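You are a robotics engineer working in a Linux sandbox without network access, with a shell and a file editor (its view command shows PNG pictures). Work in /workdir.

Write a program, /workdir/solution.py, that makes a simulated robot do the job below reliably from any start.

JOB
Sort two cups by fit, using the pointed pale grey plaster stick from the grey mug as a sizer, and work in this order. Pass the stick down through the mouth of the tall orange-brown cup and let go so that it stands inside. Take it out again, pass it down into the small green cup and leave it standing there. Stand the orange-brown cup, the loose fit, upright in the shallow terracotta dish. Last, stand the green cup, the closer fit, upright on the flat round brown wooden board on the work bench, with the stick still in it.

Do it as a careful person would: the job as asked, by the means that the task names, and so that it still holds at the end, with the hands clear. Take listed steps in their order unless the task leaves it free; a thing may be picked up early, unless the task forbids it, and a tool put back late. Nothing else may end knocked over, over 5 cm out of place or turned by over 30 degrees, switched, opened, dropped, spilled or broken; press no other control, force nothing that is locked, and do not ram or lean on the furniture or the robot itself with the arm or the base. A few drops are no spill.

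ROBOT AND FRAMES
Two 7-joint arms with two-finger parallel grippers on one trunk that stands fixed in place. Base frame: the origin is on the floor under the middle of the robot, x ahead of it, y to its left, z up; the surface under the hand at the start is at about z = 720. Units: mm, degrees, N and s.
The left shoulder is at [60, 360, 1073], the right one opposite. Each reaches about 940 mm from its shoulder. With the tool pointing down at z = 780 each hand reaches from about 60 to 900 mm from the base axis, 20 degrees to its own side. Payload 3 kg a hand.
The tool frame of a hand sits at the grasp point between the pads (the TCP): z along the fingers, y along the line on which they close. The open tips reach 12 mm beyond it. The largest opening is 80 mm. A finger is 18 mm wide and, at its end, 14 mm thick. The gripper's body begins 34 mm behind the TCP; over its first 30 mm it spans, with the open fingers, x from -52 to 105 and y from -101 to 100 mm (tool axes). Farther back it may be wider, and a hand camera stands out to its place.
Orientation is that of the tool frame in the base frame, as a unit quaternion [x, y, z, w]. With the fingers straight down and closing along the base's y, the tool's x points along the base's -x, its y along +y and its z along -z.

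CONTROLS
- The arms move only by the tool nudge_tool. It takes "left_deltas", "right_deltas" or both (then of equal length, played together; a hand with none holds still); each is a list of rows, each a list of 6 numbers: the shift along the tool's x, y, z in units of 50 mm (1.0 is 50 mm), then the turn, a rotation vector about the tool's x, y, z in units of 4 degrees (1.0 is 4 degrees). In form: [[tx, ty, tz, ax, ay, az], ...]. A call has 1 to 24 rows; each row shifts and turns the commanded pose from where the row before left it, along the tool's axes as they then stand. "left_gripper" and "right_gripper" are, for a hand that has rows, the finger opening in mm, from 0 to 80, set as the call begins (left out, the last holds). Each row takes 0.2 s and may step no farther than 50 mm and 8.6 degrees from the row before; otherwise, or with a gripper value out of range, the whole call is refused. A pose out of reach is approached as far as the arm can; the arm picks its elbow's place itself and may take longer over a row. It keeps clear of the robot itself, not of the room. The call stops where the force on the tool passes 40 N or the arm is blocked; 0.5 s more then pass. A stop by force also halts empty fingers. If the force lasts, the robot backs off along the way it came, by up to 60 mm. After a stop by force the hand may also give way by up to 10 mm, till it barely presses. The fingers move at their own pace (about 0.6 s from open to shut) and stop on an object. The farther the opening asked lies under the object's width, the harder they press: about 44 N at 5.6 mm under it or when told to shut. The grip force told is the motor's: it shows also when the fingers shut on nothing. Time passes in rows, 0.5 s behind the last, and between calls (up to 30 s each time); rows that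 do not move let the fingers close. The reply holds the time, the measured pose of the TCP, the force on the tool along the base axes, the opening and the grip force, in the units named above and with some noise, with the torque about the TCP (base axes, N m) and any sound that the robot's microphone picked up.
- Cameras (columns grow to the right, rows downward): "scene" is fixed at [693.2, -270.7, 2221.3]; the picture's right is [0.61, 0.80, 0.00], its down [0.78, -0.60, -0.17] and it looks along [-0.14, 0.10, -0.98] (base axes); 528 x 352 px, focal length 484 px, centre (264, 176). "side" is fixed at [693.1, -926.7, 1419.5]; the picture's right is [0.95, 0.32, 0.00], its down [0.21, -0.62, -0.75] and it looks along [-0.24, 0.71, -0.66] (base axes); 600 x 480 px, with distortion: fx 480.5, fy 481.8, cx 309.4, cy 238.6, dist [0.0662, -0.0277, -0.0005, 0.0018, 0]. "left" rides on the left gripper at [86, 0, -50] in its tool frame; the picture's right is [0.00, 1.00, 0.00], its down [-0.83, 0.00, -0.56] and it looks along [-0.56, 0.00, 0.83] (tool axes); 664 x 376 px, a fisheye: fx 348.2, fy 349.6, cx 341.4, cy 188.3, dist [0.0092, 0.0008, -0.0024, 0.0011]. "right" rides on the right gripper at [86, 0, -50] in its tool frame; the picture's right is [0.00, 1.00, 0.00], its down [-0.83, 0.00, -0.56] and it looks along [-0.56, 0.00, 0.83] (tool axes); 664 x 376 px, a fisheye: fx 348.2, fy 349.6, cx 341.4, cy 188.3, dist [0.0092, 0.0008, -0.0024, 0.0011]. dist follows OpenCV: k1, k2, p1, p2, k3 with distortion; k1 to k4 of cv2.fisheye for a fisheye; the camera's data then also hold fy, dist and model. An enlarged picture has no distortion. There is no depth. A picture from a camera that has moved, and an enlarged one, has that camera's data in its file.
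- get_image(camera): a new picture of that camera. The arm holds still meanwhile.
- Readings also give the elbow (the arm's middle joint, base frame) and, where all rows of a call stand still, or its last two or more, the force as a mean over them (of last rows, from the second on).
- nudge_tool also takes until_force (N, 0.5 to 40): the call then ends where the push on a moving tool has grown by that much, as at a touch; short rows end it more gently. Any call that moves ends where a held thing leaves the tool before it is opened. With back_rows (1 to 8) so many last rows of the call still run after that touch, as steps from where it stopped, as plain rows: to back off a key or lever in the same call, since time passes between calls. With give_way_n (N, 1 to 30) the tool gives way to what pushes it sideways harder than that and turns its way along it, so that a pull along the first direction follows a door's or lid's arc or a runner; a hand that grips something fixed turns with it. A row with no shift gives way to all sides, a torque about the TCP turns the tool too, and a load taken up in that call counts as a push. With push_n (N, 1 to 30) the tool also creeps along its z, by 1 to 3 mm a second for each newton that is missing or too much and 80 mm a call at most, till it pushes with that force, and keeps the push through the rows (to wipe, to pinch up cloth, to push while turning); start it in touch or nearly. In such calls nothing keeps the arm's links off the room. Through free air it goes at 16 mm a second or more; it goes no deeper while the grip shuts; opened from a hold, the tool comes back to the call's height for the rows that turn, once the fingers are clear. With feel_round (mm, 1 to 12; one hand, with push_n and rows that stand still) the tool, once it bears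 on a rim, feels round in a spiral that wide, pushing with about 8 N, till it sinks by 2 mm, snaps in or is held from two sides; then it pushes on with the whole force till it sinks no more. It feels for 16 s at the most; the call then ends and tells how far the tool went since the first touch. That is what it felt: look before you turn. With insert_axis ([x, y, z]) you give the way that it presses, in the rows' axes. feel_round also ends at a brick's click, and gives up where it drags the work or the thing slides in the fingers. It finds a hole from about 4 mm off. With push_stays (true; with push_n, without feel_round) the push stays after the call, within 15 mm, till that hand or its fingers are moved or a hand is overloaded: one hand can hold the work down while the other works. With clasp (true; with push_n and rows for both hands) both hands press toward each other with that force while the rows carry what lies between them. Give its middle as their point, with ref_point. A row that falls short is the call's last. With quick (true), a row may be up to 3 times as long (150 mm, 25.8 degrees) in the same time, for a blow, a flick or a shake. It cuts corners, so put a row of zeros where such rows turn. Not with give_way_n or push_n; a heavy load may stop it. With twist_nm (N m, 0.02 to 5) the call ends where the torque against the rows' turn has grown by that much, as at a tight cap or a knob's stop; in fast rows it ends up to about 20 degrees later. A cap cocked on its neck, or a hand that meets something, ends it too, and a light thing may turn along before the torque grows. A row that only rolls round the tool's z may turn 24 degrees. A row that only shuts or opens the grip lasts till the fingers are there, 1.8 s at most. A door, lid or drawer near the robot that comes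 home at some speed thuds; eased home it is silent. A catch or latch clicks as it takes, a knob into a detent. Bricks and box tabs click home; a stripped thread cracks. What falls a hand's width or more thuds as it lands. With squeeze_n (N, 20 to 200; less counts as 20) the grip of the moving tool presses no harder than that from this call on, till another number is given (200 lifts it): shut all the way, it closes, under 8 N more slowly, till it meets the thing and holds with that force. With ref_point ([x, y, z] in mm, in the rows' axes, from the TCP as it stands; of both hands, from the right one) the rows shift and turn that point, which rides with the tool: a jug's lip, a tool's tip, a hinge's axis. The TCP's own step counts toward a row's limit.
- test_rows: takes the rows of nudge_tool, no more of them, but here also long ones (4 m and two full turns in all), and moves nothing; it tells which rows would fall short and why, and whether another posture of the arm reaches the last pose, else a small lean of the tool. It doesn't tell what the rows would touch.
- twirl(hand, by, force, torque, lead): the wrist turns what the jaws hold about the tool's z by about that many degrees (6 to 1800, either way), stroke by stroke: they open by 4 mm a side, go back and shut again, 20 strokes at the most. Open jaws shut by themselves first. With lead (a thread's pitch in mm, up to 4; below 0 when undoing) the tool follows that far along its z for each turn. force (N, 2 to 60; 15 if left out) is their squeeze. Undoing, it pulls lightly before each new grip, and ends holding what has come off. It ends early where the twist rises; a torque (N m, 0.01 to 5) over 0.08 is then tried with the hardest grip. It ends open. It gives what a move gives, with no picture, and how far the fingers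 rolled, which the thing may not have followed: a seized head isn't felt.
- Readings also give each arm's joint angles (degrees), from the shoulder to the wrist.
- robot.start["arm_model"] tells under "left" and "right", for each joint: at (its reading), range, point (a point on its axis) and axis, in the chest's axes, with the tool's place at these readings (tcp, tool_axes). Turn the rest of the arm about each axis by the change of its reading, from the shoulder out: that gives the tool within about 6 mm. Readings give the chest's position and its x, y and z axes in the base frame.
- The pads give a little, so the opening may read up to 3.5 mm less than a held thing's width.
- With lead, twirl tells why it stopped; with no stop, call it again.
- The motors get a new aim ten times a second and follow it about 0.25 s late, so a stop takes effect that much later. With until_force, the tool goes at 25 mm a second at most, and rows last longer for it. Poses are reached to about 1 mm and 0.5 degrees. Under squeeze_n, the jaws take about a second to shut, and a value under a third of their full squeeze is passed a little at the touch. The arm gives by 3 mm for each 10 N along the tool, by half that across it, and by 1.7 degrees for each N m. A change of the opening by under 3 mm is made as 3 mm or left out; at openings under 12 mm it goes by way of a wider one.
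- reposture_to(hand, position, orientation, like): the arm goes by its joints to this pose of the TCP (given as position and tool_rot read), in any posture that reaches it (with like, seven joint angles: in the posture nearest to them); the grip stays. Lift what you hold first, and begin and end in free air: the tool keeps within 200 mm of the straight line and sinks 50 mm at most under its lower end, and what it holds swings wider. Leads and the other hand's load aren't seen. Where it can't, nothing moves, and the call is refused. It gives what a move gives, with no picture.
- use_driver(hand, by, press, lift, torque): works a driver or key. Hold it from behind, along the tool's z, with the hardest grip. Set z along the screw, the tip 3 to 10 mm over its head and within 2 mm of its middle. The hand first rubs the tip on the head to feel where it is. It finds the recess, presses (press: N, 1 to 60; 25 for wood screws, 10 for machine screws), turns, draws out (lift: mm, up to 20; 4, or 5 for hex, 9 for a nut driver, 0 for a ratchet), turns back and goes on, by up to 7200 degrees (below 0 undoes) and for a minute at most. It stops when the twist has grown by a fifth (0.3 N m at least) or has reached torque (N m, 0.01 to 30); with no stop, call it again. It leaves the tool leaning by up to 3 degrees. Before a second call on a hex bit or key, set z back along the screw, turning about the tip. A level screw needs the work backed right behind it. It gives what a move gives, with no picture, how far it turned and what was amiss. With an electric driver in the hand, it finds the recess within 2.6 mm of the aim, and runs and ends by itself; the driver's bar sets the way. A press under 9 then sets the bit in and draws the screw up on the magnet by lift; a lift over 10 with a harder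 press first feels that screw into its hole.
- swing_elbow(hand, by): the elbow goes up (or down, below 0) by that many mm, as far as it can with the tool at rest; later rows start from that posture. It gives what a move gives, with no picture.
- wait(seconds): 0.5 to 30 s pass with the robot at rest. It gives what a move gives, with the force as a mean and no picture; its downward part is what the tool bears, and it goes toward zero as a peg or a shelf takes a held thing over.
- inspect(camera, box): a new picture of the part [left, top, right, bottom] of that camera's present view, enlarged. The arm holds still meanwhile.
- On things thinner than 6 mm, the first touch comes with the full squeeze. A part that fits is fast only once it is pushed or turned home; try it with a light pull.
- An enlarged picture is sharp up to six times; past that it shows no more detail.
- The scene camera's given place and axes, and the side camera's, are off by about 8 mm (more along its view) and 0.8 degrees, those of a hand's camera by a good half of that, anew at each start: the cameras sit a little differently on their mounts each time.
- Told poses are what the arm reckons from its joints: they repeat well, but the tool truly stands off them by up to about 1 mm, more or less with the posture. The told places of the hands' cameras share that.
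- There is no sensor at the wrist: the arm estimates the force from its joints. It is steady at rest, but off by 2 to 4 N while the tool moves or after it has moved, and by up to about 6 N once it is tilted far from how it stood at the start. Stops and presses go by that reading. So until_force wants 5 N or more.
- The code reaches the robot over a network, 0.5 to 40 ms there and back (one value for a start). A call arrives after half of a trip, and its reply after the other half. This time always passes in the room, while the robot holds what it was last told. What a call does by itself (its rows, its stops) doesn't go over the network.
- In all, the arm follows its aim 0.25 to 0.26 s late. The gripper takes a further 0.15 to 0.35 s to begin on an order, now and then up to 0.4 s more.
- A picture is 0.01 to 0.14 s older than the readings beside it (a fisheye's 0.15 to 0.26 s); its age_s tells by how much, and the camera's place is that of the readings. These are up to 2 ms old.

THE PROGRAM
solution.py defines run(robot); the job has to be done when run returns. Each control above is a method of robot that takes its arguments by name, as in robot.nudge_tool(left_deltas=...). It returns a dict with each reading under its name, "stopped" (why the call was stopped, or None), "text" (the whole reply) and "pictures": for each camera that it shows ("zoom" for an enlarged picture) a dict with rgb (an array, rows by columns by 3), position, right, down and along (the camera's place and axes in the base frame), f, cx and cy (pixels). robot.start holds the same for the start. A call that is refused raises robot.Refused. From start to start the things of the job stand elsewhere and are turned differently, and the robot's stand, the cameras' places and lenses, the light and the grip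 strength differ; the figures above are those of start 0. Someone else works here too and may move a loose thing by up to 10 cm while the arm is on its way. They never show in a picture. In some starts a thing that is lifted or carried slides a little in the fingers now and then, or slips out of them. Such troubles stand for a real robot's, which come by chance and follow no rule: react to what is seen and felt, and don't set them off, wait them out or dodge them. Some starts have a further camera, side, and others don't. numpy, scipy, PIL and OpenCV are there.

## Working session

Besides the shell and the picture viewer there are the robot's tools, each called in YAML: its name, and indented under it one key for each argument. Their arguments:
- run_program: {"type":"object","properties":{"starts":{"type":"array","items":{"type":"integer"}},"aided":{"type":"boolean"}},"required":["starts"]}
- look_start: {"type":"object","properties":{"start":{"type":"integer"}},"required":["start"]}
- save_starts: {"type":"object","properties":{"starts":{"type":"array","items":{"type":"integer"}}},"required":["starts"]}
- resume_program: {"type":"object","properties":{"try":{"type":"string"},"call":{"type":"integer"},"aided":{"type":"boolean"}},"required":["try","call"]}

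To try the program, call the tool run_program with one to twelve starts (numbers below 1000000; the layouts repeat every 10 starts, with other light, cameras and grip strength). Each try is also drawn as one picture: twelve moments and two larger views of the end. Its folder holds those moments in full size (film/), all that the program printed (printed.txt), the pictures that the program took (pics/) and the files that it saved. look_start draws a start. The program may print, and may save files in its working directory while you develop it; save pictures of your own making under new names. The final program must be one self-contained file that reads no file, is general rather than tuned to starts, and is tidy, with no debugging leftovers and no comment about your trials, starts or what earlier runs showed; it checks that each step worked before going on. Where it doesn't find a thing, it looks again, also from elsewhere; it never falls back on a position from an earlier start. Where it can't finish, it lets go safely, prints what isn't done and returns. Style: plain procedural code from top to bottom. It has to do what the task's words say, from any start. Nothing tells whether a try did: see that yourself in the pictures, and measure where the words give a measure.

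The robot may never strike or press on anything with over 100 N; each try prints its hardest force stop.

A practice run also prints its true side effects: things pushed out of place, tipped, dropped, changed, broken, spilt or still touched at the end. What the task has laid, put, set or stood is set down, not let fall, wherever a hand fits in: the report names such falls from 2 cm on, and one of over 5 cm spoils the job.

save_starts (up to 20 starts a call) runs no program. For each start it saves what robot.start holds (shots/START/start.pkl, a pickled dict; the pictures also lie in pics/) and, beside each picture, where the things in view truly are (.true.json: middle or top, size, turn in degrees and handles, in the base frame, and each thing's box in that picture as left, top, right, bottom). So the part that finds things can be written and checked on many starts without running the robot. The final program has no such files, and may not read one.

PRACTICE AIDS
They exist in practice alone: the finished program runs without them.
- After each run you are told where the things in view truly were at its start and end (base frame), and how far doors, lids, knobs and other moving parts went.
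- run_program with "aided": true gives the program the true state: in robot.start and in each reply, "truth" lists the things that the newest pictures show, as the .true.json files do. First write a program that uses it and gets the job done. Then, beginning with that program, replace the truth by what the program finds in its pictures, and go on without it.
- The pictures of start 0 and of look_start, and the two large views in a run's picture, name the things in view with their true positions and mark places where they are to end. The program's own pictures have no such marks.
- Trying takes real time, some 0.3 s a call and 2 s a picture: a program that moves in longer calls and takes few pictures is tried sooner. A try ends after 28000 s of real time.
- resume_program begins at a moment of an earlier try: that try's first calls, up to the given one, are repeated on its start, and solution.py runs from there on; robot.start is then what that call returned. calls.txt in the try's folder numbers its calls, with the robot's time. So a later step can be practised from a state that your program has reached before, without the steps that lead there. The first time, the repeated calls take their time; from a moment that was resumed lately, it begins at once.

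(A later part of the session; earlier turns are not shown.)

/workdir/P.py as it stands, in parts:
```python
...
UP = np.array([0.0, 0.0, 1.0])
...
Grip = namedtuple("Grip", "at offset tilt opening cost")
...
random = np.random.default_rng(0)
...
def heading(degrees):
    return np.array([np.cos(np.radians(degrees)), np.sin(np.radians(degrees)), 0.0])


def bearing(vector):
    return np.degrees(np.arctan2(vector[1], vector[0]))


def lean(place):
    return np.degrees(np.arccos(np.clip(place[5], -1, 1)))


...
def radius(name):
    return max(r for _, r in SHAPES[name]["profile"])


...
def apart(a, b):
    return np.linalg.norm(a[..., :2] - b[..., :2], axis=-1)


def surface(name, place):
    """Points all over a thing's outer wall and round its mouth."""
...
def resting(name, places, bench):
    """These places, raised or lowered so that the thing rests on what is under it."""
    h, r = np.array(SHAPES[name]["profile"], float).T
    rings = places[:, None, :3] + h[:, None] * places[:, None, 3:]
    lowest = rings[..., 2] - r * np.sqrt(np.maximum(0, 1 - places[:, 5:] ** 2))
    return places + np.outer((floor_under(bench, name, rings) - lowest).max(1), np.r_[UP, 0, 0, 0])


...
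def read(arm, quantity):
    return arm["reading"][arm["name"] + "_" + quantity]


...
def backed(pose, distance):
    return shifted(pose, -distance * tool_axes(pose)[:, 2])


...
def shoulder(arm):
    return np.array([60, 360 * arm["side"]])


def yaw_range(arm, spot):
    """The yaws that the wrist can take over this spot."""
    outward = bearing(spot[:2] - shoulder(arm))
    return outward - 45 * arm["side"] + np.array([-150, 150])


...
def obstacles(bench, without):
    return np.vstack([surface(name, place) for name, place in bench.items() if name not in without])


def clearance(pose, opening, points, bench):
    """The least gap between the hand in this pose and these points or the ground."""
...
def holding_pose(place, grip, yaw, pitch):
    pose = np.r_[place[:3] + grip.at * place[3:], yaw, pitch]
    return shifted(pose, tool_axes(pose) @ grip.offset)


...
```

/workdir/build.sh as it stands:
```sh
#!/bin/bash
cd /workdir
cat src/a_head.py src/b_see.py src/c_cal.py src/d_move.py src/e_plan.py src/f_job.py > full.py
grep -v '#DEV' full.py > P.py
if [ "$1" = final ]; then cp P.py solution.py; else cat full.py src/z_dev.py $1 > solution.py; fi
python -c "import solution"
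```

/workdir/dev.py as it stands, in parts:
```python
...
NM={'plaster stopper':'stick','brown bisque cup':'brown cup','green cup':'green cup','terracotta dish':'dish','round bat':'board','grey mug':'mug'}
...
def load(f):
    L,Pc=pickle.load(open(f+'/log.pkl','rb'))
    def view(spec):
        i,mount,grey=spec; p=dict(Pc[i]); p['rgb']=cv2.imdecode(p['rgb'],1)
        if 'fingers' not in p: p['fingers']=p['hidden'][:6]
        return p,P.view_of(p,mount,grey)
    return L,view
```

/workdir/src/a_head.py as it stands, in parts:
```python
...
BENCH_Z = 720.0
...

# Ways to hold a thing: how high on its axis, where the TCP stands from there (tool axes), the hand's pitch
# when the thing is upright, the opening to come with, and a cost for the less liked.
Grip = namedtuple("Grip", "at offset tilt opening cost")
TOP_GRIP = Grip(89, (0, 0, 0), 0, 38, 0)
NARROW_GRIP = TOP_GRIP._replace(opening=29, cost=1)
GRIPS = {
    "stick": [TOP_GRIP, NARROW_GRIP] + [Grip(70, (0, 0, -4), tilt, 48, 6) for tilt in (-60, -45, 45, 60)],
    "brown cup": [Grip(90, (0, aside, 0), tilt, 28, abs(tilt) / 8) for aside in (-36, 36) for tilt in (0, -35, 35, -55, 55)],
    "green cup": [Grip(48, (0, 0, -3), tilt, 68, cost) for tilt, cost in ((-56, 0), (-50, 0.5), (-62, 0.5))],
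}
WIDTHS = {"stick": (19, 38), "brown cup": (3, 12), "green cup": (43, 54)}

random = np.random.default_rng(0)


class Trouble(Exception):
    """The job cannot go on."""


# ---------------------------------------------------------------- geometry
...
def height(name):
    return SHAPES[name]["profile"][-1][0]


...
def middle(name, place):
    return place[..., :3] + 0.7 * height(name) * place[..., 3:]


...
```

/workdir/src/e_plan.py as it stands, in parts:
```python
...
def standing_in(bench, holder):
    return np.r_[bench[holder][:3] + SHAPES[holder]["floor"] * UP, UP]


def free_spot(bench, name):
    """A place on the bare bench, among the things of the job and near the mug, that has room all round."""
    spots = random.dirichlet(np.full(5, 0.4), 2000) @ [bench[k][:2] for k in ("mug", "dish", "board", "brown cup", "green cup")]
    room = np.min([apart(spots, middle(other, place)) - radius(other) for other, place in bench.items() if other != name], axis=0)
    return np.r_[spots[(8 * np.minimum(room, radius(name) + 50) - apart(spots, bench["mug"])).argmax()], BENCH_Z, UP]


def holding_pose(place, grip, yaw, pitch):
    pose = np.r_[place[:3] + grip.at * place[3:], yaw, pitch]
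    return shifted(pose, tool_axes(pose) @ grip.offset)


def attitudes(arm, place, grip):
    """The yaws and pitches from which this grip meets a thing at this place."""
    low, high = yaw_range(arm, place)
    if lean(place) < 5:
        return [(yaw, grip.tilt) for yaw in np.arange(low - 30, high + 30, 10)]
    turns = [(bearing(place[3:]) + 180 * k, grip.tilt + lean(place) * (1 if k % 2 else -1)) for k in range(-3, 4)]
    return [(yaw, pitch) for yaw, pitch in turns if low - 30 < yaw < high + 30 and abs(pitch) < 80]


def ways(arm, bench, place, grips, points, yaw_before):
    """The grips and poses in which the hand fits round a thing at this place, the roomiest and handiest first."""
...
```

```bash
cd /workdir; for s in 31 33 36 38; do cut -c1-190 runs/022_start$s/dev.txt | tail -n +14; echo; done
```

```text
84s c63 shut stick right [578.6 -50.9 813.9  75.8   0. ] w 25.9 27.7 F [0.5, -0.1, -0.3] 
88s c66 DROP 10 16 right [ 527.7 -158.5  925.1   75.8    0.2] w 31.1 0.0 F [0.6, 1.6, 0.3] 
101s c78 locate #8 brown cup [ 512.6 -189.4  720. ]  0.67 err [-0.4 -1.4  0. ] 
109s c89 peer #9 stick [ 524.9 -183.7  727.7] lean 10@-160 -8.26 err [ 10.9 -83.   44.9] tilt 102
118s c96 locate #10 stick [561.6 -99.2 750.3] lean 102@-176 0.59 err [2.  0.9 0.3] tilt 102
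125s c102 locate #11 stick [558.2 -98.8 751.1] lean 103@-174 0.70 err [-1.1 -0.4  0.5] tilt 102
125s c102 plan stick brown cup right None
130s c104 plan stick brown cup left None
130s c104 plan stick mug right None
130s c104 plan stick mug left None
Stopped: the hands find no way to take the stick.
Not done: standing the stick in the brown cup.
Not done: standing the stick in the green cup.

81s c63 shut stick right [579.4 -49.2 815.1  76.2   0.2] w 26.0 23.5 F [0.9, 1.2, 1.0] 
85s c66 DROP 9 16 right [ 587.8 -147.2  925.    73.2    0. ] w 30.9 0.0 F [1.6, 0.1, 0.6] 
97s c78 locate #8 brown cup [ 591.8 -196.7  720. ]  0.68 err [-0.2  0.3  0. ] 
108s c89 peer #9 stick [ 605.8 -195.7  727.7] lean 10@-175 -8.22 err [-47.3 -66.5  44.8] tilt 102
116s c96 locate #10 stick [624.2 -73.8 742.1] lean 96@-71 0.59 err [-0.3  3.6 -1.5] tilt 102
123s c102 locate #11 stick [622.9 -77.5 747.3] lean 100@-69 0.74 err [-0.3  1.1 -0.7] tilt 102
123s c102 plan stick brown cup right None
128s c104 plan stick brown cup left None
128s c104 plan stick mug right None
128s c104 plan stick mug left None
Stopped: the hands find no way to take the stick.
Not done: standing the stick in the brown cup.
Not done: standing the stick in the green cup.

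89s c63 shut stick right [579.5 -49.9 815.2  75.6   0. ] w 25.8 23.2 F [-2.3, 0.7, -1.2] 
92s c66 DROP 5 16 right [589.5 -84.  925.7  76.6   0.1] w 30.7 0.0 F [-3.9, 1.1, 0.6] 
105s c78 locate #8 brown cup [ 623.6 -203.8  720. ]  0.70 err [-0.4 -0.8  0. ] 
112s c84 locate #9 stick [583.6 -48.4 726. ]  0.68 err [-0.4 -0.4  0. ] 
112s c86 plan stick brown cup right (89, (0, 0, 0), 0, 38, 0) [583.6 -48.4 815.   75.8   0. ]
119s c91 confirm #10 stick [583.7 -47.8 726. ]  0.60 err [-0.3  0.2  0. ] 
124s c95 take stick True (89, (0, 0, 0), 0, 38, 0) [583.7 -47.8 815.   75.8   0. ] right [582.8 -48.2 814.3  75.8   0.2] w 37.7 0.1 F [-0.9, 0.3, 0.8] 
126s c96 shut stick right [582.9 -48.2 814.2  75.8   0.2] w 26.2 22.7 F [-2.3, -0.1, 0.2] 
131s c101 held 0.54 #11 stick [ 624.  -205.3  837.1] lean 2@77 0.56 err [-0.6 -0.5  0. ] tilt 1
131s c101 confirm #12 brown cup [ 623.5 -204.   720. ]  0.67 err [-0.5 -1.   0. ] 
140s c105 lower [ 622.8 -204.5  815.2   80.5    0.2] right [ 622.7 -204.4  815.2   80.6   -0.1] w 26.2 23.5 F [-1.3, -0.1, 0.6] the force on the tool changed by as much as w
155s c122 peer #13 stick [ 623.1 -205.   727. ]  0.82 err [-0.9 -1.   0. ] 
155s c124 plan stick green cup right (89, (0, 0, 0), 0, 29, 1) [ 623.5 -203.7  816.    80.5    0. ]
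162s c130 confirm #14 brown cup [ 623.1 -204.2  720. ]  0.67 err [-0.9 -1.2  0. ] 
167s c134 take stick True (89, (0, 0, 0), 0, 29, 1) [ 622.7 -205.5  816.    80.5    0. ] right [ 623.  -205.5  815.5   80.3   -0.1] w 30.7 0.0 F [-1.4, -2.1, -1.4] 
169s c135 shut stick right [ 623.  -205.4  815.5   80.3   -0.1] w 26.0 23.0 F [-1.3, -2.2, -1.4] 
173s c138 DROP 12 19 right [679.3 -55.2 924.5  83.2  -0.1] w 31.1 0.1 F [-1.1, -1.3, 1.0] 
186s c150 locate #15 green cup [698.7  -4.4 720. ]  0.65 err [-0.3 -0.4  0. ] 
192s c156 locate #16 stick [ 692.2 -141.5  724.1] lean 79@83 0.73 err [ 0.6 -0.9 -0.4] tilt 78
192s c156 plan stick green cup right None
197s c158 plan stick green cup left None
197s c158 plan stick mug right None
197s c158 plan stick mug left None
Stopped: the hands find no way to take the stick.
Not done: standing the stick in the green cup.

87s c63 shut stick right [580.  -49.5 814.8  76.    0. ] w 26.3 22.9 F [0.7, -0.4, 0.6] 
92s c66 DROP 11 16 right [ 632.9 -173.3  925.2   81.     0.2] w 31.7 0.1 F [0.6, 0.2, 0.4] 
105s c78 locate #8 brown cup [ 639.9 -188.5  720. ]  0.66 err [-0.1 -0.5  0. ] 
114s c89 peer #9 stick [ 653.3 -187.5  727.7] lean 10@-179 -8.27 err [-42.9 -65.7  44.8] tilt 102
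122s c96 locate #10 stick [638.9 -93.5 746. ] lean 99@-29 0.54 err [ 1.2  1.6 -1.1] tilt 102
130s c102 locate #11 stick [638.  -93.8 746.6] lean 100@-30 0.71 err [-0.2  0.6 -0.9] tilt 102
130s c102 plan stick brown cup right None
136s c104 plan stick brown cup left None
136s c104 plan stick mug right None
136s c104 plan stick mug left None
Stopped: the hands find no way to take the stick.
Not done: standing the stick in the brown cup.
Not done: standing the stick in the green cup.
```

View /workdir/runs/022_start33/film.png

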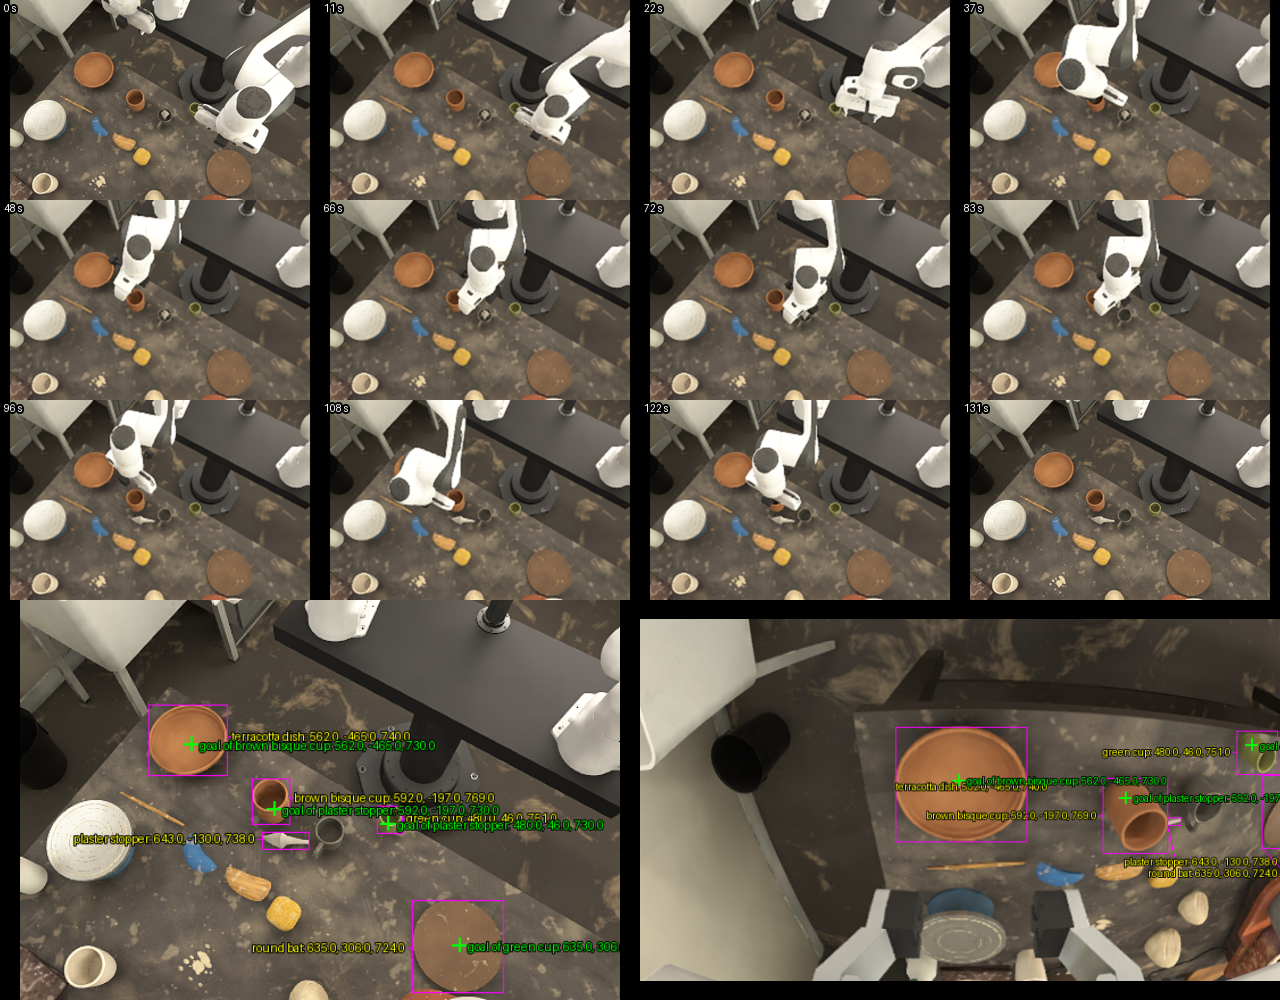

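```bash
cd /workdir && ls; ls shots/0 shots/0/pics; python - <<'EOF'
import json,glob
print(json.load(open(sorted(glob.glob('shots/0/pics/*scene*.true.json'))[0])))
EOF
cat t13.py | head -30
```

```text
P.py
ba.py
build.sh
cal14.pkl
colours.py
dev.py
full.py
geo.py
lib_motion.py
mont.py
pics
runs
shots
show_truth.py
showlog.py
slip.sh
solution.py
src
start0
t1.py
t10.py
t11.py
t12.py
t13.py
t2.py
t3.py
t4.py
t5.py
t6.py
t7.py
t8.py
t9.py
view
shots/0:
pics
start.pkl

shots/0/pics:
000_left.json
000_left.png
000_left.true.json
000_right.json
000_right.png
000_right.true.json
000_scene.json
000_scene.png
000_scene.true.json
000_side.json
000_side.png
000_side.true.json
{'time_s': 0.0, 'things': [{'name': 'plaster stopper', 'centre': [530.0, -100.0, 782.0], 'size': [34.0, 34.0, 112.0], 'yaw': -90.0, 'tilt': 0, 'foot_top_z': [726.0, 838.0], 'box': [268, 176, 279, 187]}, {'name': 'brown bisque cup', 'centre': [483.0, -214.0, 769.0], 'size': [78.0, 78.0, 98.0], 'yaw': -173.0, 'tilt': 0, 'foot_top_z': [720.0, 818.0], 'box': [219, 178, 247, 207]}, {'name': 'green cup', 'centre': [431.0, -9.0, 751.0], 'size': [50.0, 50.0, 62.0], 'yaw': -175.0, 'tilt': 0, 'foot_top_z': [720.0, 782.0], 'box': [269, 131, 286, 151]}, {'name': 'terracotta dish', 'centre': [563.0, -469.0, 740.0], 'size': [188.0, 188.0, 40.0], 'yaw': 7.0, 'tilt': 0, 'foot_top_z': [720.0, 760.0], 'box': [149, 235, 213, 300]}, {'name': 'round bat', 'centre': [573.0, 216.0, 724.0], 'size': [190.0, 190.0, 9.0], 'yaw': 97.0, 'tilt': 0, 'foot_top_z': [720.0, 729.0], 'box': [330, 108, 390, 166]}, {'name': 'water pail', 'centre': [778.0, 308.0, 907.0], 'size': [167.0, 167.0, 174.0], 'yaw': -90.0, 'tilt': 0, 'foot_top_z': [820.0, 994.0], 'box': [412, 118, 493, 187]}, {'name': 'grey mug', 'centre': [549.0, -100.0, 749.0], 'size':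 [101.0, 62.0, 58.0], 'yaw': 0.0, 'tilt': 0, 'foot_top_z': [720.0, 778.0], 'handles': [[592.0, -100.0, 753.0]], 'box': [263, 172, 287, 202]}, {'name': 'small porcelain lump', 'centre': [850.0, 51.0, 750.0], 'corners': [[883.0, 75.0, 736.0], [827.0, 84.0, 737.0], [817.0, 27.0, 737.0], [873.0, 19.0, 736.0]], 'top_z': 793.0, 'box': [363, 225, 390, 252]}, {'name': 'throwing sponge', 'centre': [730.0, -90.0, 732.0], 'corners': [[756.0, -116.0, 728.0], [756.0, -64.0, 729.0], [704.0, -63.0, 728.0], [704.0, -116.0, 728.0]], 'top_z': 750.0, 'box': [303, 222, 328, 247]}, {'name': 'wooden modeling stick', 'centre': [695.0, -490.0, 724.0], 'size': [180.0, 7.0, 7.0], 'yaw': -85.0, 'tilt': 0, 'foot_top_z': [720.0, 727.0], 'box': [179, 286, 226, 329]}, {'name': 'rubber kidney rib', 'centre': [729.0, -332.0, 723.0], 'size': [105.0, 51.0, 6.0], 'yaw': -110.0, 'tilt': 0, 'foot_top_z': [720.0, 726.0], 'box': [233, 271, 267, 293]}]}
import dev,P,numpy as np,cv2,time
from P import *
def sunk_place(views,cup):
    rim=top('brown cup',cup); h=np.linspace(1,111,23); r=np.interp(h,*np.array(SHAPES['stick']['profile']).T)
    ring=np.mgrid[-36:37:1.5,-36:37:1.5].reshape(2,-1).T; ring=ring[np.hypot(*ring.T)<36]
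    spots=rim+np.c_[ring,np.zeros(len(ring))]
    greys=[];rays=[];eyes=[]
    for v in views:
        px=project(v,spots)[None]; c=sample(v['colours'],px)[0]; ok=sample(v['free'],px)[0]>0.9
        red=c[:,1]-1.5*c[:,2]
        # the cup's own redness at each brightness
        level=np.polyfit(c[red>np.median(red)-0.25,0],red[red>np.median(red)-0.25],1)
        g=np.clip((0.85-red/np.polyval(level,c[:,0]))/0.4,0,1)
        greys.append(g[ok]); rays.append(unit(spots-v['eye'])[ok]); eyes.append(np.repeat(v['eye'][None],ok.sum(),0))
        dbg.append((ring,g))
    grey=np.concatenate(greys); ray=np.vstack(rays); eye=np.vstack(eyes)
    def place_of(q):
        ax=unit(np.r_[q[2:]-q[:2],np.sqrt(max(1,112**2-((q[2:]-q[:2])**2).sum()))])
        return np.r_[cup[:2]+q[:2],cup[2]+7+4.2*np.hypot(*ax[:2]),ax]
    def resid(q,soft,step=1):
        p=place_of(q); e,d=eye[::step],ray[::step]
        along=d@p[3:]; base=e-p[:3]; t=(h[:,None]-base@p[3:])/along
        off=base+t[...,None]*d-h[:,None,None]*p[3:]
        depth=(r[:,None]-np.linalg.norm(off,axis=-1)).max(0)
        return np.clip(.5+depth/soft,0,1)-grey[::step]
    starts=[np.r_[0,0,0,0.]]+[np.r_[-5*heading(b)[:2],28*heading(b)[:2]] for b in range(0,360,30)]
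    q=min(starts,key=lambda q:(resid(q,8,3)**2).sum())
    q=least_squares(resid,q,args=(8,3),diff_step=None).x
    f=least_squares(resid,q,args=(3,))
    return place_of(f.x),1-(f.fun**2).sum()/(grey**2).sum()
```

```bash
cd /workdir && cat > lay.py <<'EOF'
import json,glob,numpy as np,P
from P import *
import dev as D
def layout(n):
    b={}
    for f in glob.glob(f'shots/{n}/pics/*.true.json'):
        for t in json.load(open(f))['things']:
            if t['name'] in D.NM:
                k=D.NM[t['name']]; c=np.array(t['centre']); b[k]=np.r_[c[0]-19*(k=='mug'),c[1],726 if k=='stick' else 720,0,0,1.]
    b['mug handle']=np.r_[b['mug'][:3]+44*UP+33*heading(0),heading(0)]
    b['wheel']=np.r_[b['mug'][:3]+[249,408,0],UP]
    return b
def lying(b,rs,name='stick'):
    pts=obstacles(b,['stick',name])
    while True:
        a,c=[(b['mug'],b['brown cup']),(b['brown cup'],b['green cup'])][rs.integers(2)]
        mid=a[:2]+rs.uniform(.2,.8)*(c[:2]-a[:2])+rs.uniform(40,110)*heading(rs.uniform(0,360))[:2]
        L=np.radians(102 if rs.random()<.6 else 78); ax=np.sin(L)*heading(rs.uniform(0,360))+np.cos(L)*UP
        p=resting(name,np.r_[mid-56*ax[:2],0,ax][None],{})[0]
        if mid[0]<b['mug'][0]-135: continue
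        s=surface(name,p)[::5]
        near=pts[apart(pts,mid)<90]
        if len(near) and np.linalg.norm(near[:,None]-s,axis=-1).min()<4: continue
        if any(apart(s,b[k]).min()<radius(k) for k in ('mug','brown cup','green cup','dish','board')): continue
        return p
EOF
cat > t14.py <<'EOF'
from lay import *
rs=np.random.default_rng(0)
res=[]
for n in range(10):
    b=layout(n); pts=obstacles(b,['stick'])
    for _ in range(12):
        p=lying(b,rs)
        def best(ats,pitches,dyaws,depths=(-4,-8),op=44):
            out=-99
            for at in ats:
              for pit in pitches:
                for dy in dyaws:
                  for k in (0,1):
                    for d in depths:
                        g=Grip(at,(0,0,d),0,op+abs(dy)/3,0)
                        pose=holding_pose(p,g,bearing(p[3:])+180*k+dy,pit*(1 if k else -1))
                        c=clearance(pose,g.opening,pts,b)
                        if c>out and c>0.5: c=min(c,*(clearance(backed(pose,d),g.opening,pts,b) for d in (12,30,60)))
                        out=max(out,c)
                        if out>3: return out
            return out
        L=lean(p)
        r=[best([70],[L-60,L-45],[0]),best([64,70,76],[L-t for t in (45,60,75)],[0]),best([64,70,76],[L-t for t in (45,60,75,90,100)],[0]),
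           best([15,30,45,64,80],[0,-20,20,-40,40,-60,60],[0]),best([15,30,45,64,80],[0,-20,20,-40,40],[0,20,-20,40,-40])]
        res.append(r); 
res=np.array(res); print((res>1).mean(0),(res>3).mean(0))
EOF
time python t14.py
```

```text
Traceback (most recent call last):
  File "/workdir/t14.py", line 5, in <module>
    b=layout(n); pts=obstacles(b,['stick'])
  File "/workdir/lay.py", line 10, in layout
    b['mug handle']=np.r_[b['mug'][:3]+44*UP+33*heading(0),heading(0)]
                          ~^^^^^^^
KeyError: 'mug'

real	0m44.709s
user	0m44.444s
sys	0m0.350s
```

```bash
cd /workdir && python - <<'EOF'
s=open('lay.py').read()
s=s.replace("glob.glob(f'shots/{n}/pics/*.true.json')","glob.glob(f'shots/{n}/pics/*.true.json')+glob.glob(f'shots/{n+10}/pics/*.true.json')")
s=s.replace("    b['mug handle']=","    b.setdefault('mug',np.r_[b['stick'][:2],720,UP])\n    b['mug handle']=")
open('lay.py','w').write(s)
EOF
python -c "
from lay import *
for n in range(10):
    try: b=layout(n); print(n,{k:tuple(v[:2].astype(int).tolist()) for k,v in b.items()})
    except Exception as e: print(n,repr(e))
"
```

```text
0 {'stick': (530, -100), 'brown cup': (483, -214), 'green cup': (431, -9), 'dish': (563, -469), 'board': (573, 216), 'mug': (530, -100), 'mug handle': (563, -100), 'wheel': (779, 308)}
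1 {'stick': (580, -50), 'brown cup': (513, -188), 'green cup': (596, 62), 'dish': (557, -526), 'board': (657, 201), 'mug': (580, -50), 'mug handle': (613, -50), 'wheel': (829, 358)}
2 {'stick': (630, -100), 'brown cup': (572, -296), 'green cup': (642, -17), 'dish': (632, -578), 'board': (607, 241), 'mug': (630, -100), 'mug handle': (663, -100), 'wheel': (879, 308)}
3 {'stick': (580, -50), 'brown cup': (592, -197), 'green cup': (480, 46), 'dish': (562, -465), 'board': (635, 306), 'mug': (580, -50), 'mug handle': (613, -50), 'wheel': (829, 358)}
4 {'stick': (630, -50), 'brown cup': (576, -262), 'green cup': (666, 32), 'dish': (635, -521), 'board': (648, 338), 'mug': (630, -50), 'mug handle': (663, -50), 'wheel': (879, 358)}
5 {'stick': (580, -50), 'brown cup': (561, -291), 'green cup': (500, -26), 'dish': (579, -472), 'board': (679, 167), 'mug': (580, -50), 'mug handle': (613, -50), 'wheel': (829, 358)}
6 {'stick': (580, -50), 'brown cup': (624, -203), 'green cup': (699, -4), 'dish': (601, -487), 'board': (612, 304), 'mug': (580, -50), 'mug handle': (613, -50), 'wheel': (829, 358)}
7 {'stick': (580, 0), 'brown cup': (505, -209), 'green cup': (612, 132), 'dish': (554, -420), 'board': (624, 337), 'mug': (580, 0), 'mug handle': (613, 0), 'wheel': (829, 408)}
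8 {'stick': (580, -50), 'brown cup': (640, -188), 'green cup': (688, 85), 'dish': (572, -425), 'board': (576, 473), 'mug': (580, -50), 'mug handle': (613, -50), 'wheel': (829, 358)}
9 {'stick': (630, -50), 'brown cup': (568, -162), 'green cup': (558, 42), 'dish': (604, -347), 'board': (708, 380), 'mug': (630, -50), 'mug handle': (663, -50), 'wheel': (879, 358)}
```

```bash
cd /workdir && time python t14.py
```

```text
[0.325      0.475      0.60833333 0.91666667 0.975     ] [0.30833333 0.41666667 0.51666667 0.85       0.975     ]
real	1m12.018s
user	1m11.549s
sys	0m0.466s
```

```bash
cd /workdir && python - <<'EOF'
def sub(path, old, new):
    s = open(path).read()
    assert s.count(old) == 1, (path, old, s.count(old))
    open(path, 'w').write(s.replace(old, new))
s=open('src/a_head.py').read()
a=s.index('# Ways to hold a thing'); b=s.index('random = np.random')
s=s[:a]+'''# Ways to hold a thing: how high on its axis, where the TCP stands from there (tool axes), the hand's pitch
# when the thing is upright, the opening to come with, the width to expect, and a cost for the less liked.
Grip = namedtuple("Grip", "at offset tilt opening width cost")
TOP_GRIP = Grip(89, (0, 0, 0), 0, 38, 26, 0)
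NARROW_GRIP = TOP_GRIP._replace(opening=29, cost=1)
GRIPS = {
    "stick": [TOP_GRIP, NARROW_GRIP] + [Grip(68, (0, 0, -6), tilt, 46, 31, 6) for tilt in (-68, -58, -48, 48, 58)],
    "brown cup": [Grip(90, (0, aside, 0), tilt, 28, 7, abs(tilt) / 8) for aside in (-36, 36) for tilt in (0, -35, 35, -55, 55)],
    "green cup": [Grip(48, (0, 0, -3), tilt, 68, 49, cost) for tilt, cost in ((-56, 0), (-50, 0.5), (-62, 0.5))],
}
# Further ways that serve only to move a lying thing to where it has more room.
LYING_GRIPS = {
    "stick": [Grip(at, (0, 0, -7), tilt, width + 16, width, abs(at - 66) / 20)
              for at, width in ((20, 13), (38, 16), (66, 31), (84, 26)) for tilt in range(-150, 151, 15)],
    "brown cup": [],
    "green cup": [Grip(36, (0, 0, 0), tilt, 68, 49, 1) for tilt in (-130, -110, -90, 90, 110, 130)],
}

'''+s[b:]
open('src/a_head.py','w').write(s)

sub('src/e_plan.py', '''def free_spot(bench, name):
    """A place on the bare bench, among the things of the job and near the mug, that has room all round."""
    spots = random.dirichlet(np.full(5, 0.4), 2000) @ [bench[k][:2] for k in ("mug", "dish", "board", "brown cup", "green cup")]
    room = np.min([apart(spots, middle(other, place)) - radius(other) for other, place in bench.items() if other != name], axis=0)
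    return np.r_[spots[(8 * np.minimum(room, radius(name) + 50) - apart(spots, bench["mug"])).argmax()], BENCH_Z, UP]
''', '''def free_places(bench, name, slant=0):
    """The three roomiest places among the things of the job for this one, upright or slanting toward the robot."""
    corners = [bench[other][:2] for other in ("mug", "dish", "board", "brown cup", "green cup")]
    spots = np.vstack([random.dirichlet(np.full(5, 0.4), 2000) @ corners, bench["board"][:2]])
    room = np.array([apart(spots, middle(other, place)) - radius(other) - min(height(other), 60)
                     for other, place in bench.items() if other not in (name, "mug handle")])
    room[[other == "board" for other in bench if other not in (name, "mug handle")], -1] = 70
    merit = 8 * np.minimum(room.min(0), 70) - apart(spots, bench[name])
    axis = Rotation.from_euler("y", -slant, degrees=True).apply(UP)
    places = []
    for _ in range(3):
        spot = spots[merit.argmax()]
        merit[apart(spots, spot) < 120] = -np.inf
        places.append(np.r_[np.r_[spot, 0] - height(name) / 2 * axis, axis])
    return resting(name, np.array(places), {"board": bench["board"]})
''')
sub('src/e_plan.py', '''def attitudes(arm, place, grip):
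    """The yaws and pitches from which this grip meets a thing at this place."""
    low, high = yaw_range(arm, place)
    if lean(place) < 5:
        return [(yaw, grip.tilt) for yaw in np.arange(low - 30, high + 30, 10)]
    turns = [(bearing(place[3:]) + 180 * k, grip.tilt + lean(place) * (1 if k % 2 else -1)) for k in range(-3, 4)]
    return [(yaw, pitch) for yaw, pitch in turns if low - 30 < yaw < high + 30 and abs(pitch) < 80]
''', '''def lean_toward(place, yaw):
    return np.degrees(np.arctan2(place[3:] @ heading(yaw), place[5]))


def attitudes(arm, place, grip):
    """The yaws and pitches from which this grip meets a thing at this place."""
    low, high = yaw_range(arm, place) + [-30, 30]
    if lean(place) < 5:
        return [(yaw, grip.tilt) for yaw in np.arange(low, high, 10)]
    turns = [(yaw, grip.tilt - lean_toward(place, yaw)) for yaw in bearing(place[3:]) + 180 * np.arange(-3, 4)]
    return [(yaw, pitch) for yaw, pitch in turns if low < yaw < high and abs(pitch) < 70]
''')
EOF
./build.sh; cat > t15.py <<'EOF'
from lay import *
import time
rs=np.random.default_rng(0)
res=[]
arms=[dict(side=s,failed=[],pose=np.zeros(5)) for s in (1,-1)]
for n in range(10):
    b=layout(n); pts0=obstacles(b,['stick'])
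    for _ in range(12):
        b['stick']=p=lying(b,rs); pts=obstacles(b,[])
        def ok(place,grips,goal,pts):
            for arm in arms:
                for g,pose in ways(arm,b,place,grips,pts,0):
                    if ways(arm,b,goal,[g],pts0,0): return 1
            return 0
        F=free_places(b,'stick',79)
        r=[ok(p,GRIPS['stick'],standing_in(b,'mug'),pts),int(any(ways(a,b,p,LYING_GRIPS['stick'],pts,0) for a in arms))]+[ok(p,LYING_GRIPS['stick'],f,pts) for f in F]+[ok(f,GRIPS['stick'],standing_in(b,'mug'),pts0) for f in F]
        res.append(r)
    print(n,np.mean(res[-12:],0).round(2),F[:,:3].round().tolist())
print(np.mean(res,0))
EOF
time python t15.py
```

```text
0 [0.25 0.75 0.67 0.33 0.5  1.   0.92 0.08] [[624.0, 48.0, 724.0], [628.0, 216.0, 733.0], [614.0, -306.0, 724.0]]
1 [0.25 1.   0.75 0.75 0.   1.   1.   0.  ] [[712.0, 201.0, 733.0], [635.0, -334.0, 724.0], [657.0, -140.0, 724.0]]
2 [0.5  1.   1.   0.17 0.17 0.92 0.33 0.08] [[662.0, 241.0, 733.0], [657.0, 100.0, 724.0], [635.0, -187.0, 724.0]]
3 [0.25 0.92 0.75 0.33 0.42 1.   1.   1.  ] [[673.0, 121.0, 724.0], [622.0, -312.0, 724.0], [563.0, -121.0, 724.0]]
4 [0.33 1.   0.83 0.75 0.5  0.67 0.58 0.67] [[689.0, 175.0, 724.0], [702.0, -163.0, 724.0], [703.0, 338.0, 733.0]]
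5 [0.5  1.   0.75 0.67 0.75 0.67 0.75 0.17] [[582.0, -161.0, 724.0], [734.0, 167.0, 733.0], [646.0, 66.0, 724.0]]
6 [0.33 0.92 0.83 0.42 0.   1.   0.92 0.17] [[656.0, 116.0, 724.0], [667.0, 304.0, 733.0], [725.0, -101.0, 724.0]]
7 [0.25 0.92 0.25 0.5  0.5  0.25 0.75 0.  ] [[638.0, -115.0, 724.0], [679.0, 337.0, 733.0], [622.0, -286.0, 724.0]]
8 [0.42 0.92 0.75 0.58 0.67 1.   0.75 0.67] [[630.0, 198.0, 724.0], [634.0, 71.0, 724.0], [663.0, 318.0, 724.0]]
9 [0.25 0.92 0.75 0.33 0.25 1.   0.   0.08] [[725.0, 153.0, 724.0], [622.0, -82.0, 724.0], [698.0, 34.0, 724.0]]
[0.33333333 0.93333333 0.73333333 0.48333333 0.375      0.85       0.7        0.29166667]
real	4m20.448s
user	4m19.960s
sys	0m0.546s
```

```bash
cd /workdir && python - <<'EOF'
s=open('src/e_plan.py').read()
a=s.index('def free_places'); b=s.index('def holding_pose')
s=s[:a]+'''def free_places(bench, name, slant):
    """The roomiest places for this thing among the things of the job, upright or slanting toward the robot."""
    corners = [bench[other][:2] for other in ("mug", "dish", "board", "brown cup", "green cup")]
    spots = np.vstack([bench["board"][:2], random.dirichlet(np.full(5, 0.4), 2000) @ corners])
    room = {other: apart(spots, middle(other, place)) - radius(other) - min(height(other), 60)
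            for other, place in bench.items() if other != name}
    if slant:
        room["board"][0] = np.inf
    merit = np.min(list(room.values()), axis=0).clip(max=70) - apart(spots, bench[name]) / 40
    axis = Rotation.from_euler("y", -slant, degrees=True).apply(UP)
    places = []
    while merit.max() > 0:
        spot = spots[merit.argmax()]
        merit[apart(spots, spot) < 120] = 0
        places.append(resting(name, np.r_[np.r_[spot, 0] - height(name) / 2 * axis, axis][None], bench)[0] + np.r_[4 * UP, 0, 0, 0])
    return places


'''+s[b:]
open('src/e_plan.py','w').write(s)
EOF
./build.sh; cat > t15.py <<'EOF'
from lay import *
import time,sys
rs=np.random.default_rng(0)
res=[]
arms=[dict(side=s,failed=[],pose=np.zeros(5)) for s in (1,-1)]
for n in range(10):
    b=layout(n); pts0=obstacles(b,['stick'])
    for _ in range(6):
        b['stick']=p=lying(b,rs); pts=obstacles(b,[])
        def ok(place,grips,goals,pts):
            for arm in arms:
                if apart(place,shoulder(arm))>800: continue
                W=ways(arm,b,place,grips,pts,0)
                for goal in goals:
                    if apart(goal,shoulder(arm))>800: continue
                    for g,pose in W:
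                        if ways(arm,b,goal,[g],pts0,0): return goal
            return None
        F=free_places(b,'stick',79)+free_places(b,'stick',lean(p))
        g=ok(p,LYING_GRIPS['stick'],F,pts)
        r=[len(F),ok(p,GRIPS['stick'],[standing_in(b,'mug')],pts) is not None,g is not None,g is not None and ok(g-[0,0,4,0,0,0],GRIPS['stick'],[standing_in(b,'mug')],pts0) is not None]
        res.append(r)
    print(n,np.mean(res[-6:],0).round(2),np.array(F)[:len(F)//2,:3].round().tolist())
print(np.mean(res,0))
EOF
time python t15.py
```

```text
0 [6.   0.17 0.67 0.67] [[628.0, 216.0, 737.0], [617.0, 51.0, 728.0], [614.0, -308.0, 728.0]]
1 [5.67 0.33 0.83 0.33] [[712.0, 201.0, 737.0], [631.0, -331.0, 728.0], [662.0, -144.0, 728.0]]
2 [8.   0.17 1.   0.67] [[662.0, 241.0, 737.0], [659.0, 99.0, 728.0], [686.0, -413.0, 728.0], [691.0, -202.0, 728.0]]
3 [7.83 0.5  0.83 0.83] [[672.0, 121.0, 728.0], [690.0, 306.0, 737.0], [596.0, -307.0, 728.0], [564.0, -120.0, 728.0]]
4 [8.   0.5  1.   0.67] [[703.0, 338.0, 737.0], [688.0, 175.0, 728.0], [707.0, -166.0, 728.0], [697.0, -365.0, 728.0]]
5 [6.   0.33 1.   0.83] [[734.0, 167.0, 737.0], [677.0, -170.0, 728.0], [661.0, 61.0, 728.0]]
6 [8.   0.5  0.67 0.67] [[657.0, 118.0, 728.0], [667.0, 304.0, 737.0], [649.0, -326.0, 728.0], [732.0, -103.0, 728.0]]
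7 [4.   0.17 1.   0.83] [[679.0, 337.0, 737.0], [637.0, -113.0, 728.0]]
8 [11.67  0.    0.83  0.67] [[634.0, 197.0, 728.0], [631.0, 473.0, 737.0], [670.0, 313.0, 728.0], [630.0, 77.0, 728.0], [724.0, -9.0, 728.0], [634.0, -280.0, 728.0]]
9 [4.5 0.  0.5 0.5] [[697.0, 173.0, 728.0], [763.0, 380.0, 737.0], [709.0, 52.0, 728.0]]
[6.96666667 0.26666667 0.83333333 0.66666667]
real	0m40.564s
user	0m40.303s
sys	0m0.288s
```

```bash
cd /workdir && python - <<'EOF'
s=open('src/e_plan.py').read()
a=s.index('def free_places'); b=s.index('def holding_pose')
s=s[:a]+'''def free_spot(bench, name):
    """A place on the bare bench, among the things of the job and near this one, that has room all round."""
    corners = [bench[other][:2] for other in ("mug", "dish", "board", "brown cup", "green cup")]
    spots = random.dirichlet(np.full(5, 0.4), 2000) @ corners
    room = np.min([apart(spots, middle(other, place)) - radius(other) for other, place in bench.items() if other != name], axis=0)
    return np.r_[spots[(8 * np.minimum(room, radius(name) + 50) - apart(spots, bench[name])).argmax()], BENCH_Z, UP]


def goal_of(bench, name, holder, slant=0):
    """A thing's place in a holder or, without one, on a free spot: upright, or laid down with its top toward the robot."""
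    goal = standing_in(bench, holder) if holder else free_spot(bench, name)
    if not slant:
        return goal
    axis = Rotation.from_euler("y", -slant, degrees=True).apply(UP)
    return resting(name, np.r_[goal[:3] - height(name) / 2 * axis, axis][None], bench)[0] + np.r_[4 * UP, 0, 0, 0]


'''+s[b:]
open('src/e_plan.py','w').write(s)
EOF
./build.sh; cat > t15.py <<'EOF'
from lay import *
import time,sys
rs=np.random.default_rng(0)
res=[]
arms=[dict(side=s,failed=[],pose=np.zeros(5)) for s in (1,-1)]
for n in range(10):
    b=layout(n); pts0=obstacles(b,['stick'])
    def ok(place,grips,goals,pts):
            for goal in goals:
              for arm in arms:
                if apart(place,shoulder(arm))>800 or apart(goal,shoulder(arm))>800: continue
                for g,pose in ways(arm,b,place,grips,pts,0):
                    if ways(arm,b,goal,[g],pts0,0): return goal
            return None
    T=[ok(goal_of(b,'stick',h,s)-[0,0,4,0,0,0],GRIPS['stick'],[standing_in(b,'mug')],pts0) is not None for s in (79,102) for h in ('board','dish')]
    for _ in range(6):
        b['stick']=p=lying(b,rs); pts=obstacles(b,[])
        F=[goal_of(b,'stick',h,s) for s in (79,102) for h in ('board','dish')]
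        r=[ok(p,GRIPS['stick'],[standing_in(b,'mug')],pts) is not None,ok(p,LYING_GRIPS['stick'],F[:2],pts) is not None,ok(p,LYING_GRIPS['stick'],F,pts) is not None,any(ways(a,b,p,LYING_GRIPS['stick'],pts,0) for a in arms)]
        res.append(r)
    print(n,np.mean(res[-6:],0).round(2),T)
print(np.mean(res,0))
EOF
time python t15.py
```

```text
0 [0.17 0.5  0.67 0.67] [True, True, True, True]
1 [0.33 0.83 0.83 0.83] [True, True, True, True]
2 [0.17 1.   1.   1.  ] [True, True, True, True]
3 [0.5  0.83 0.83 0.83] [True, True, True, True]
4 [0.5 1.  1.  1. ] [True, True, True, True]
5 [0.33 1.   1.   1.  ] [True, True, True, True]
6 [0.5  0.67 0.67 0.67] [True, True, True, True]
7 [0.17 1.   1.   1.  ] [True, True, True, True]
8 [0.   0.67 0.83 0.83] [True, True, True, True]
9 [0.   0.67 0.83 0.83] [True, True, True, True]
[0.26666667 0.81666667 0.86666667 0.86666667]
real	1m30.733s
user	1m30.277s
sys	0m0.332s
```

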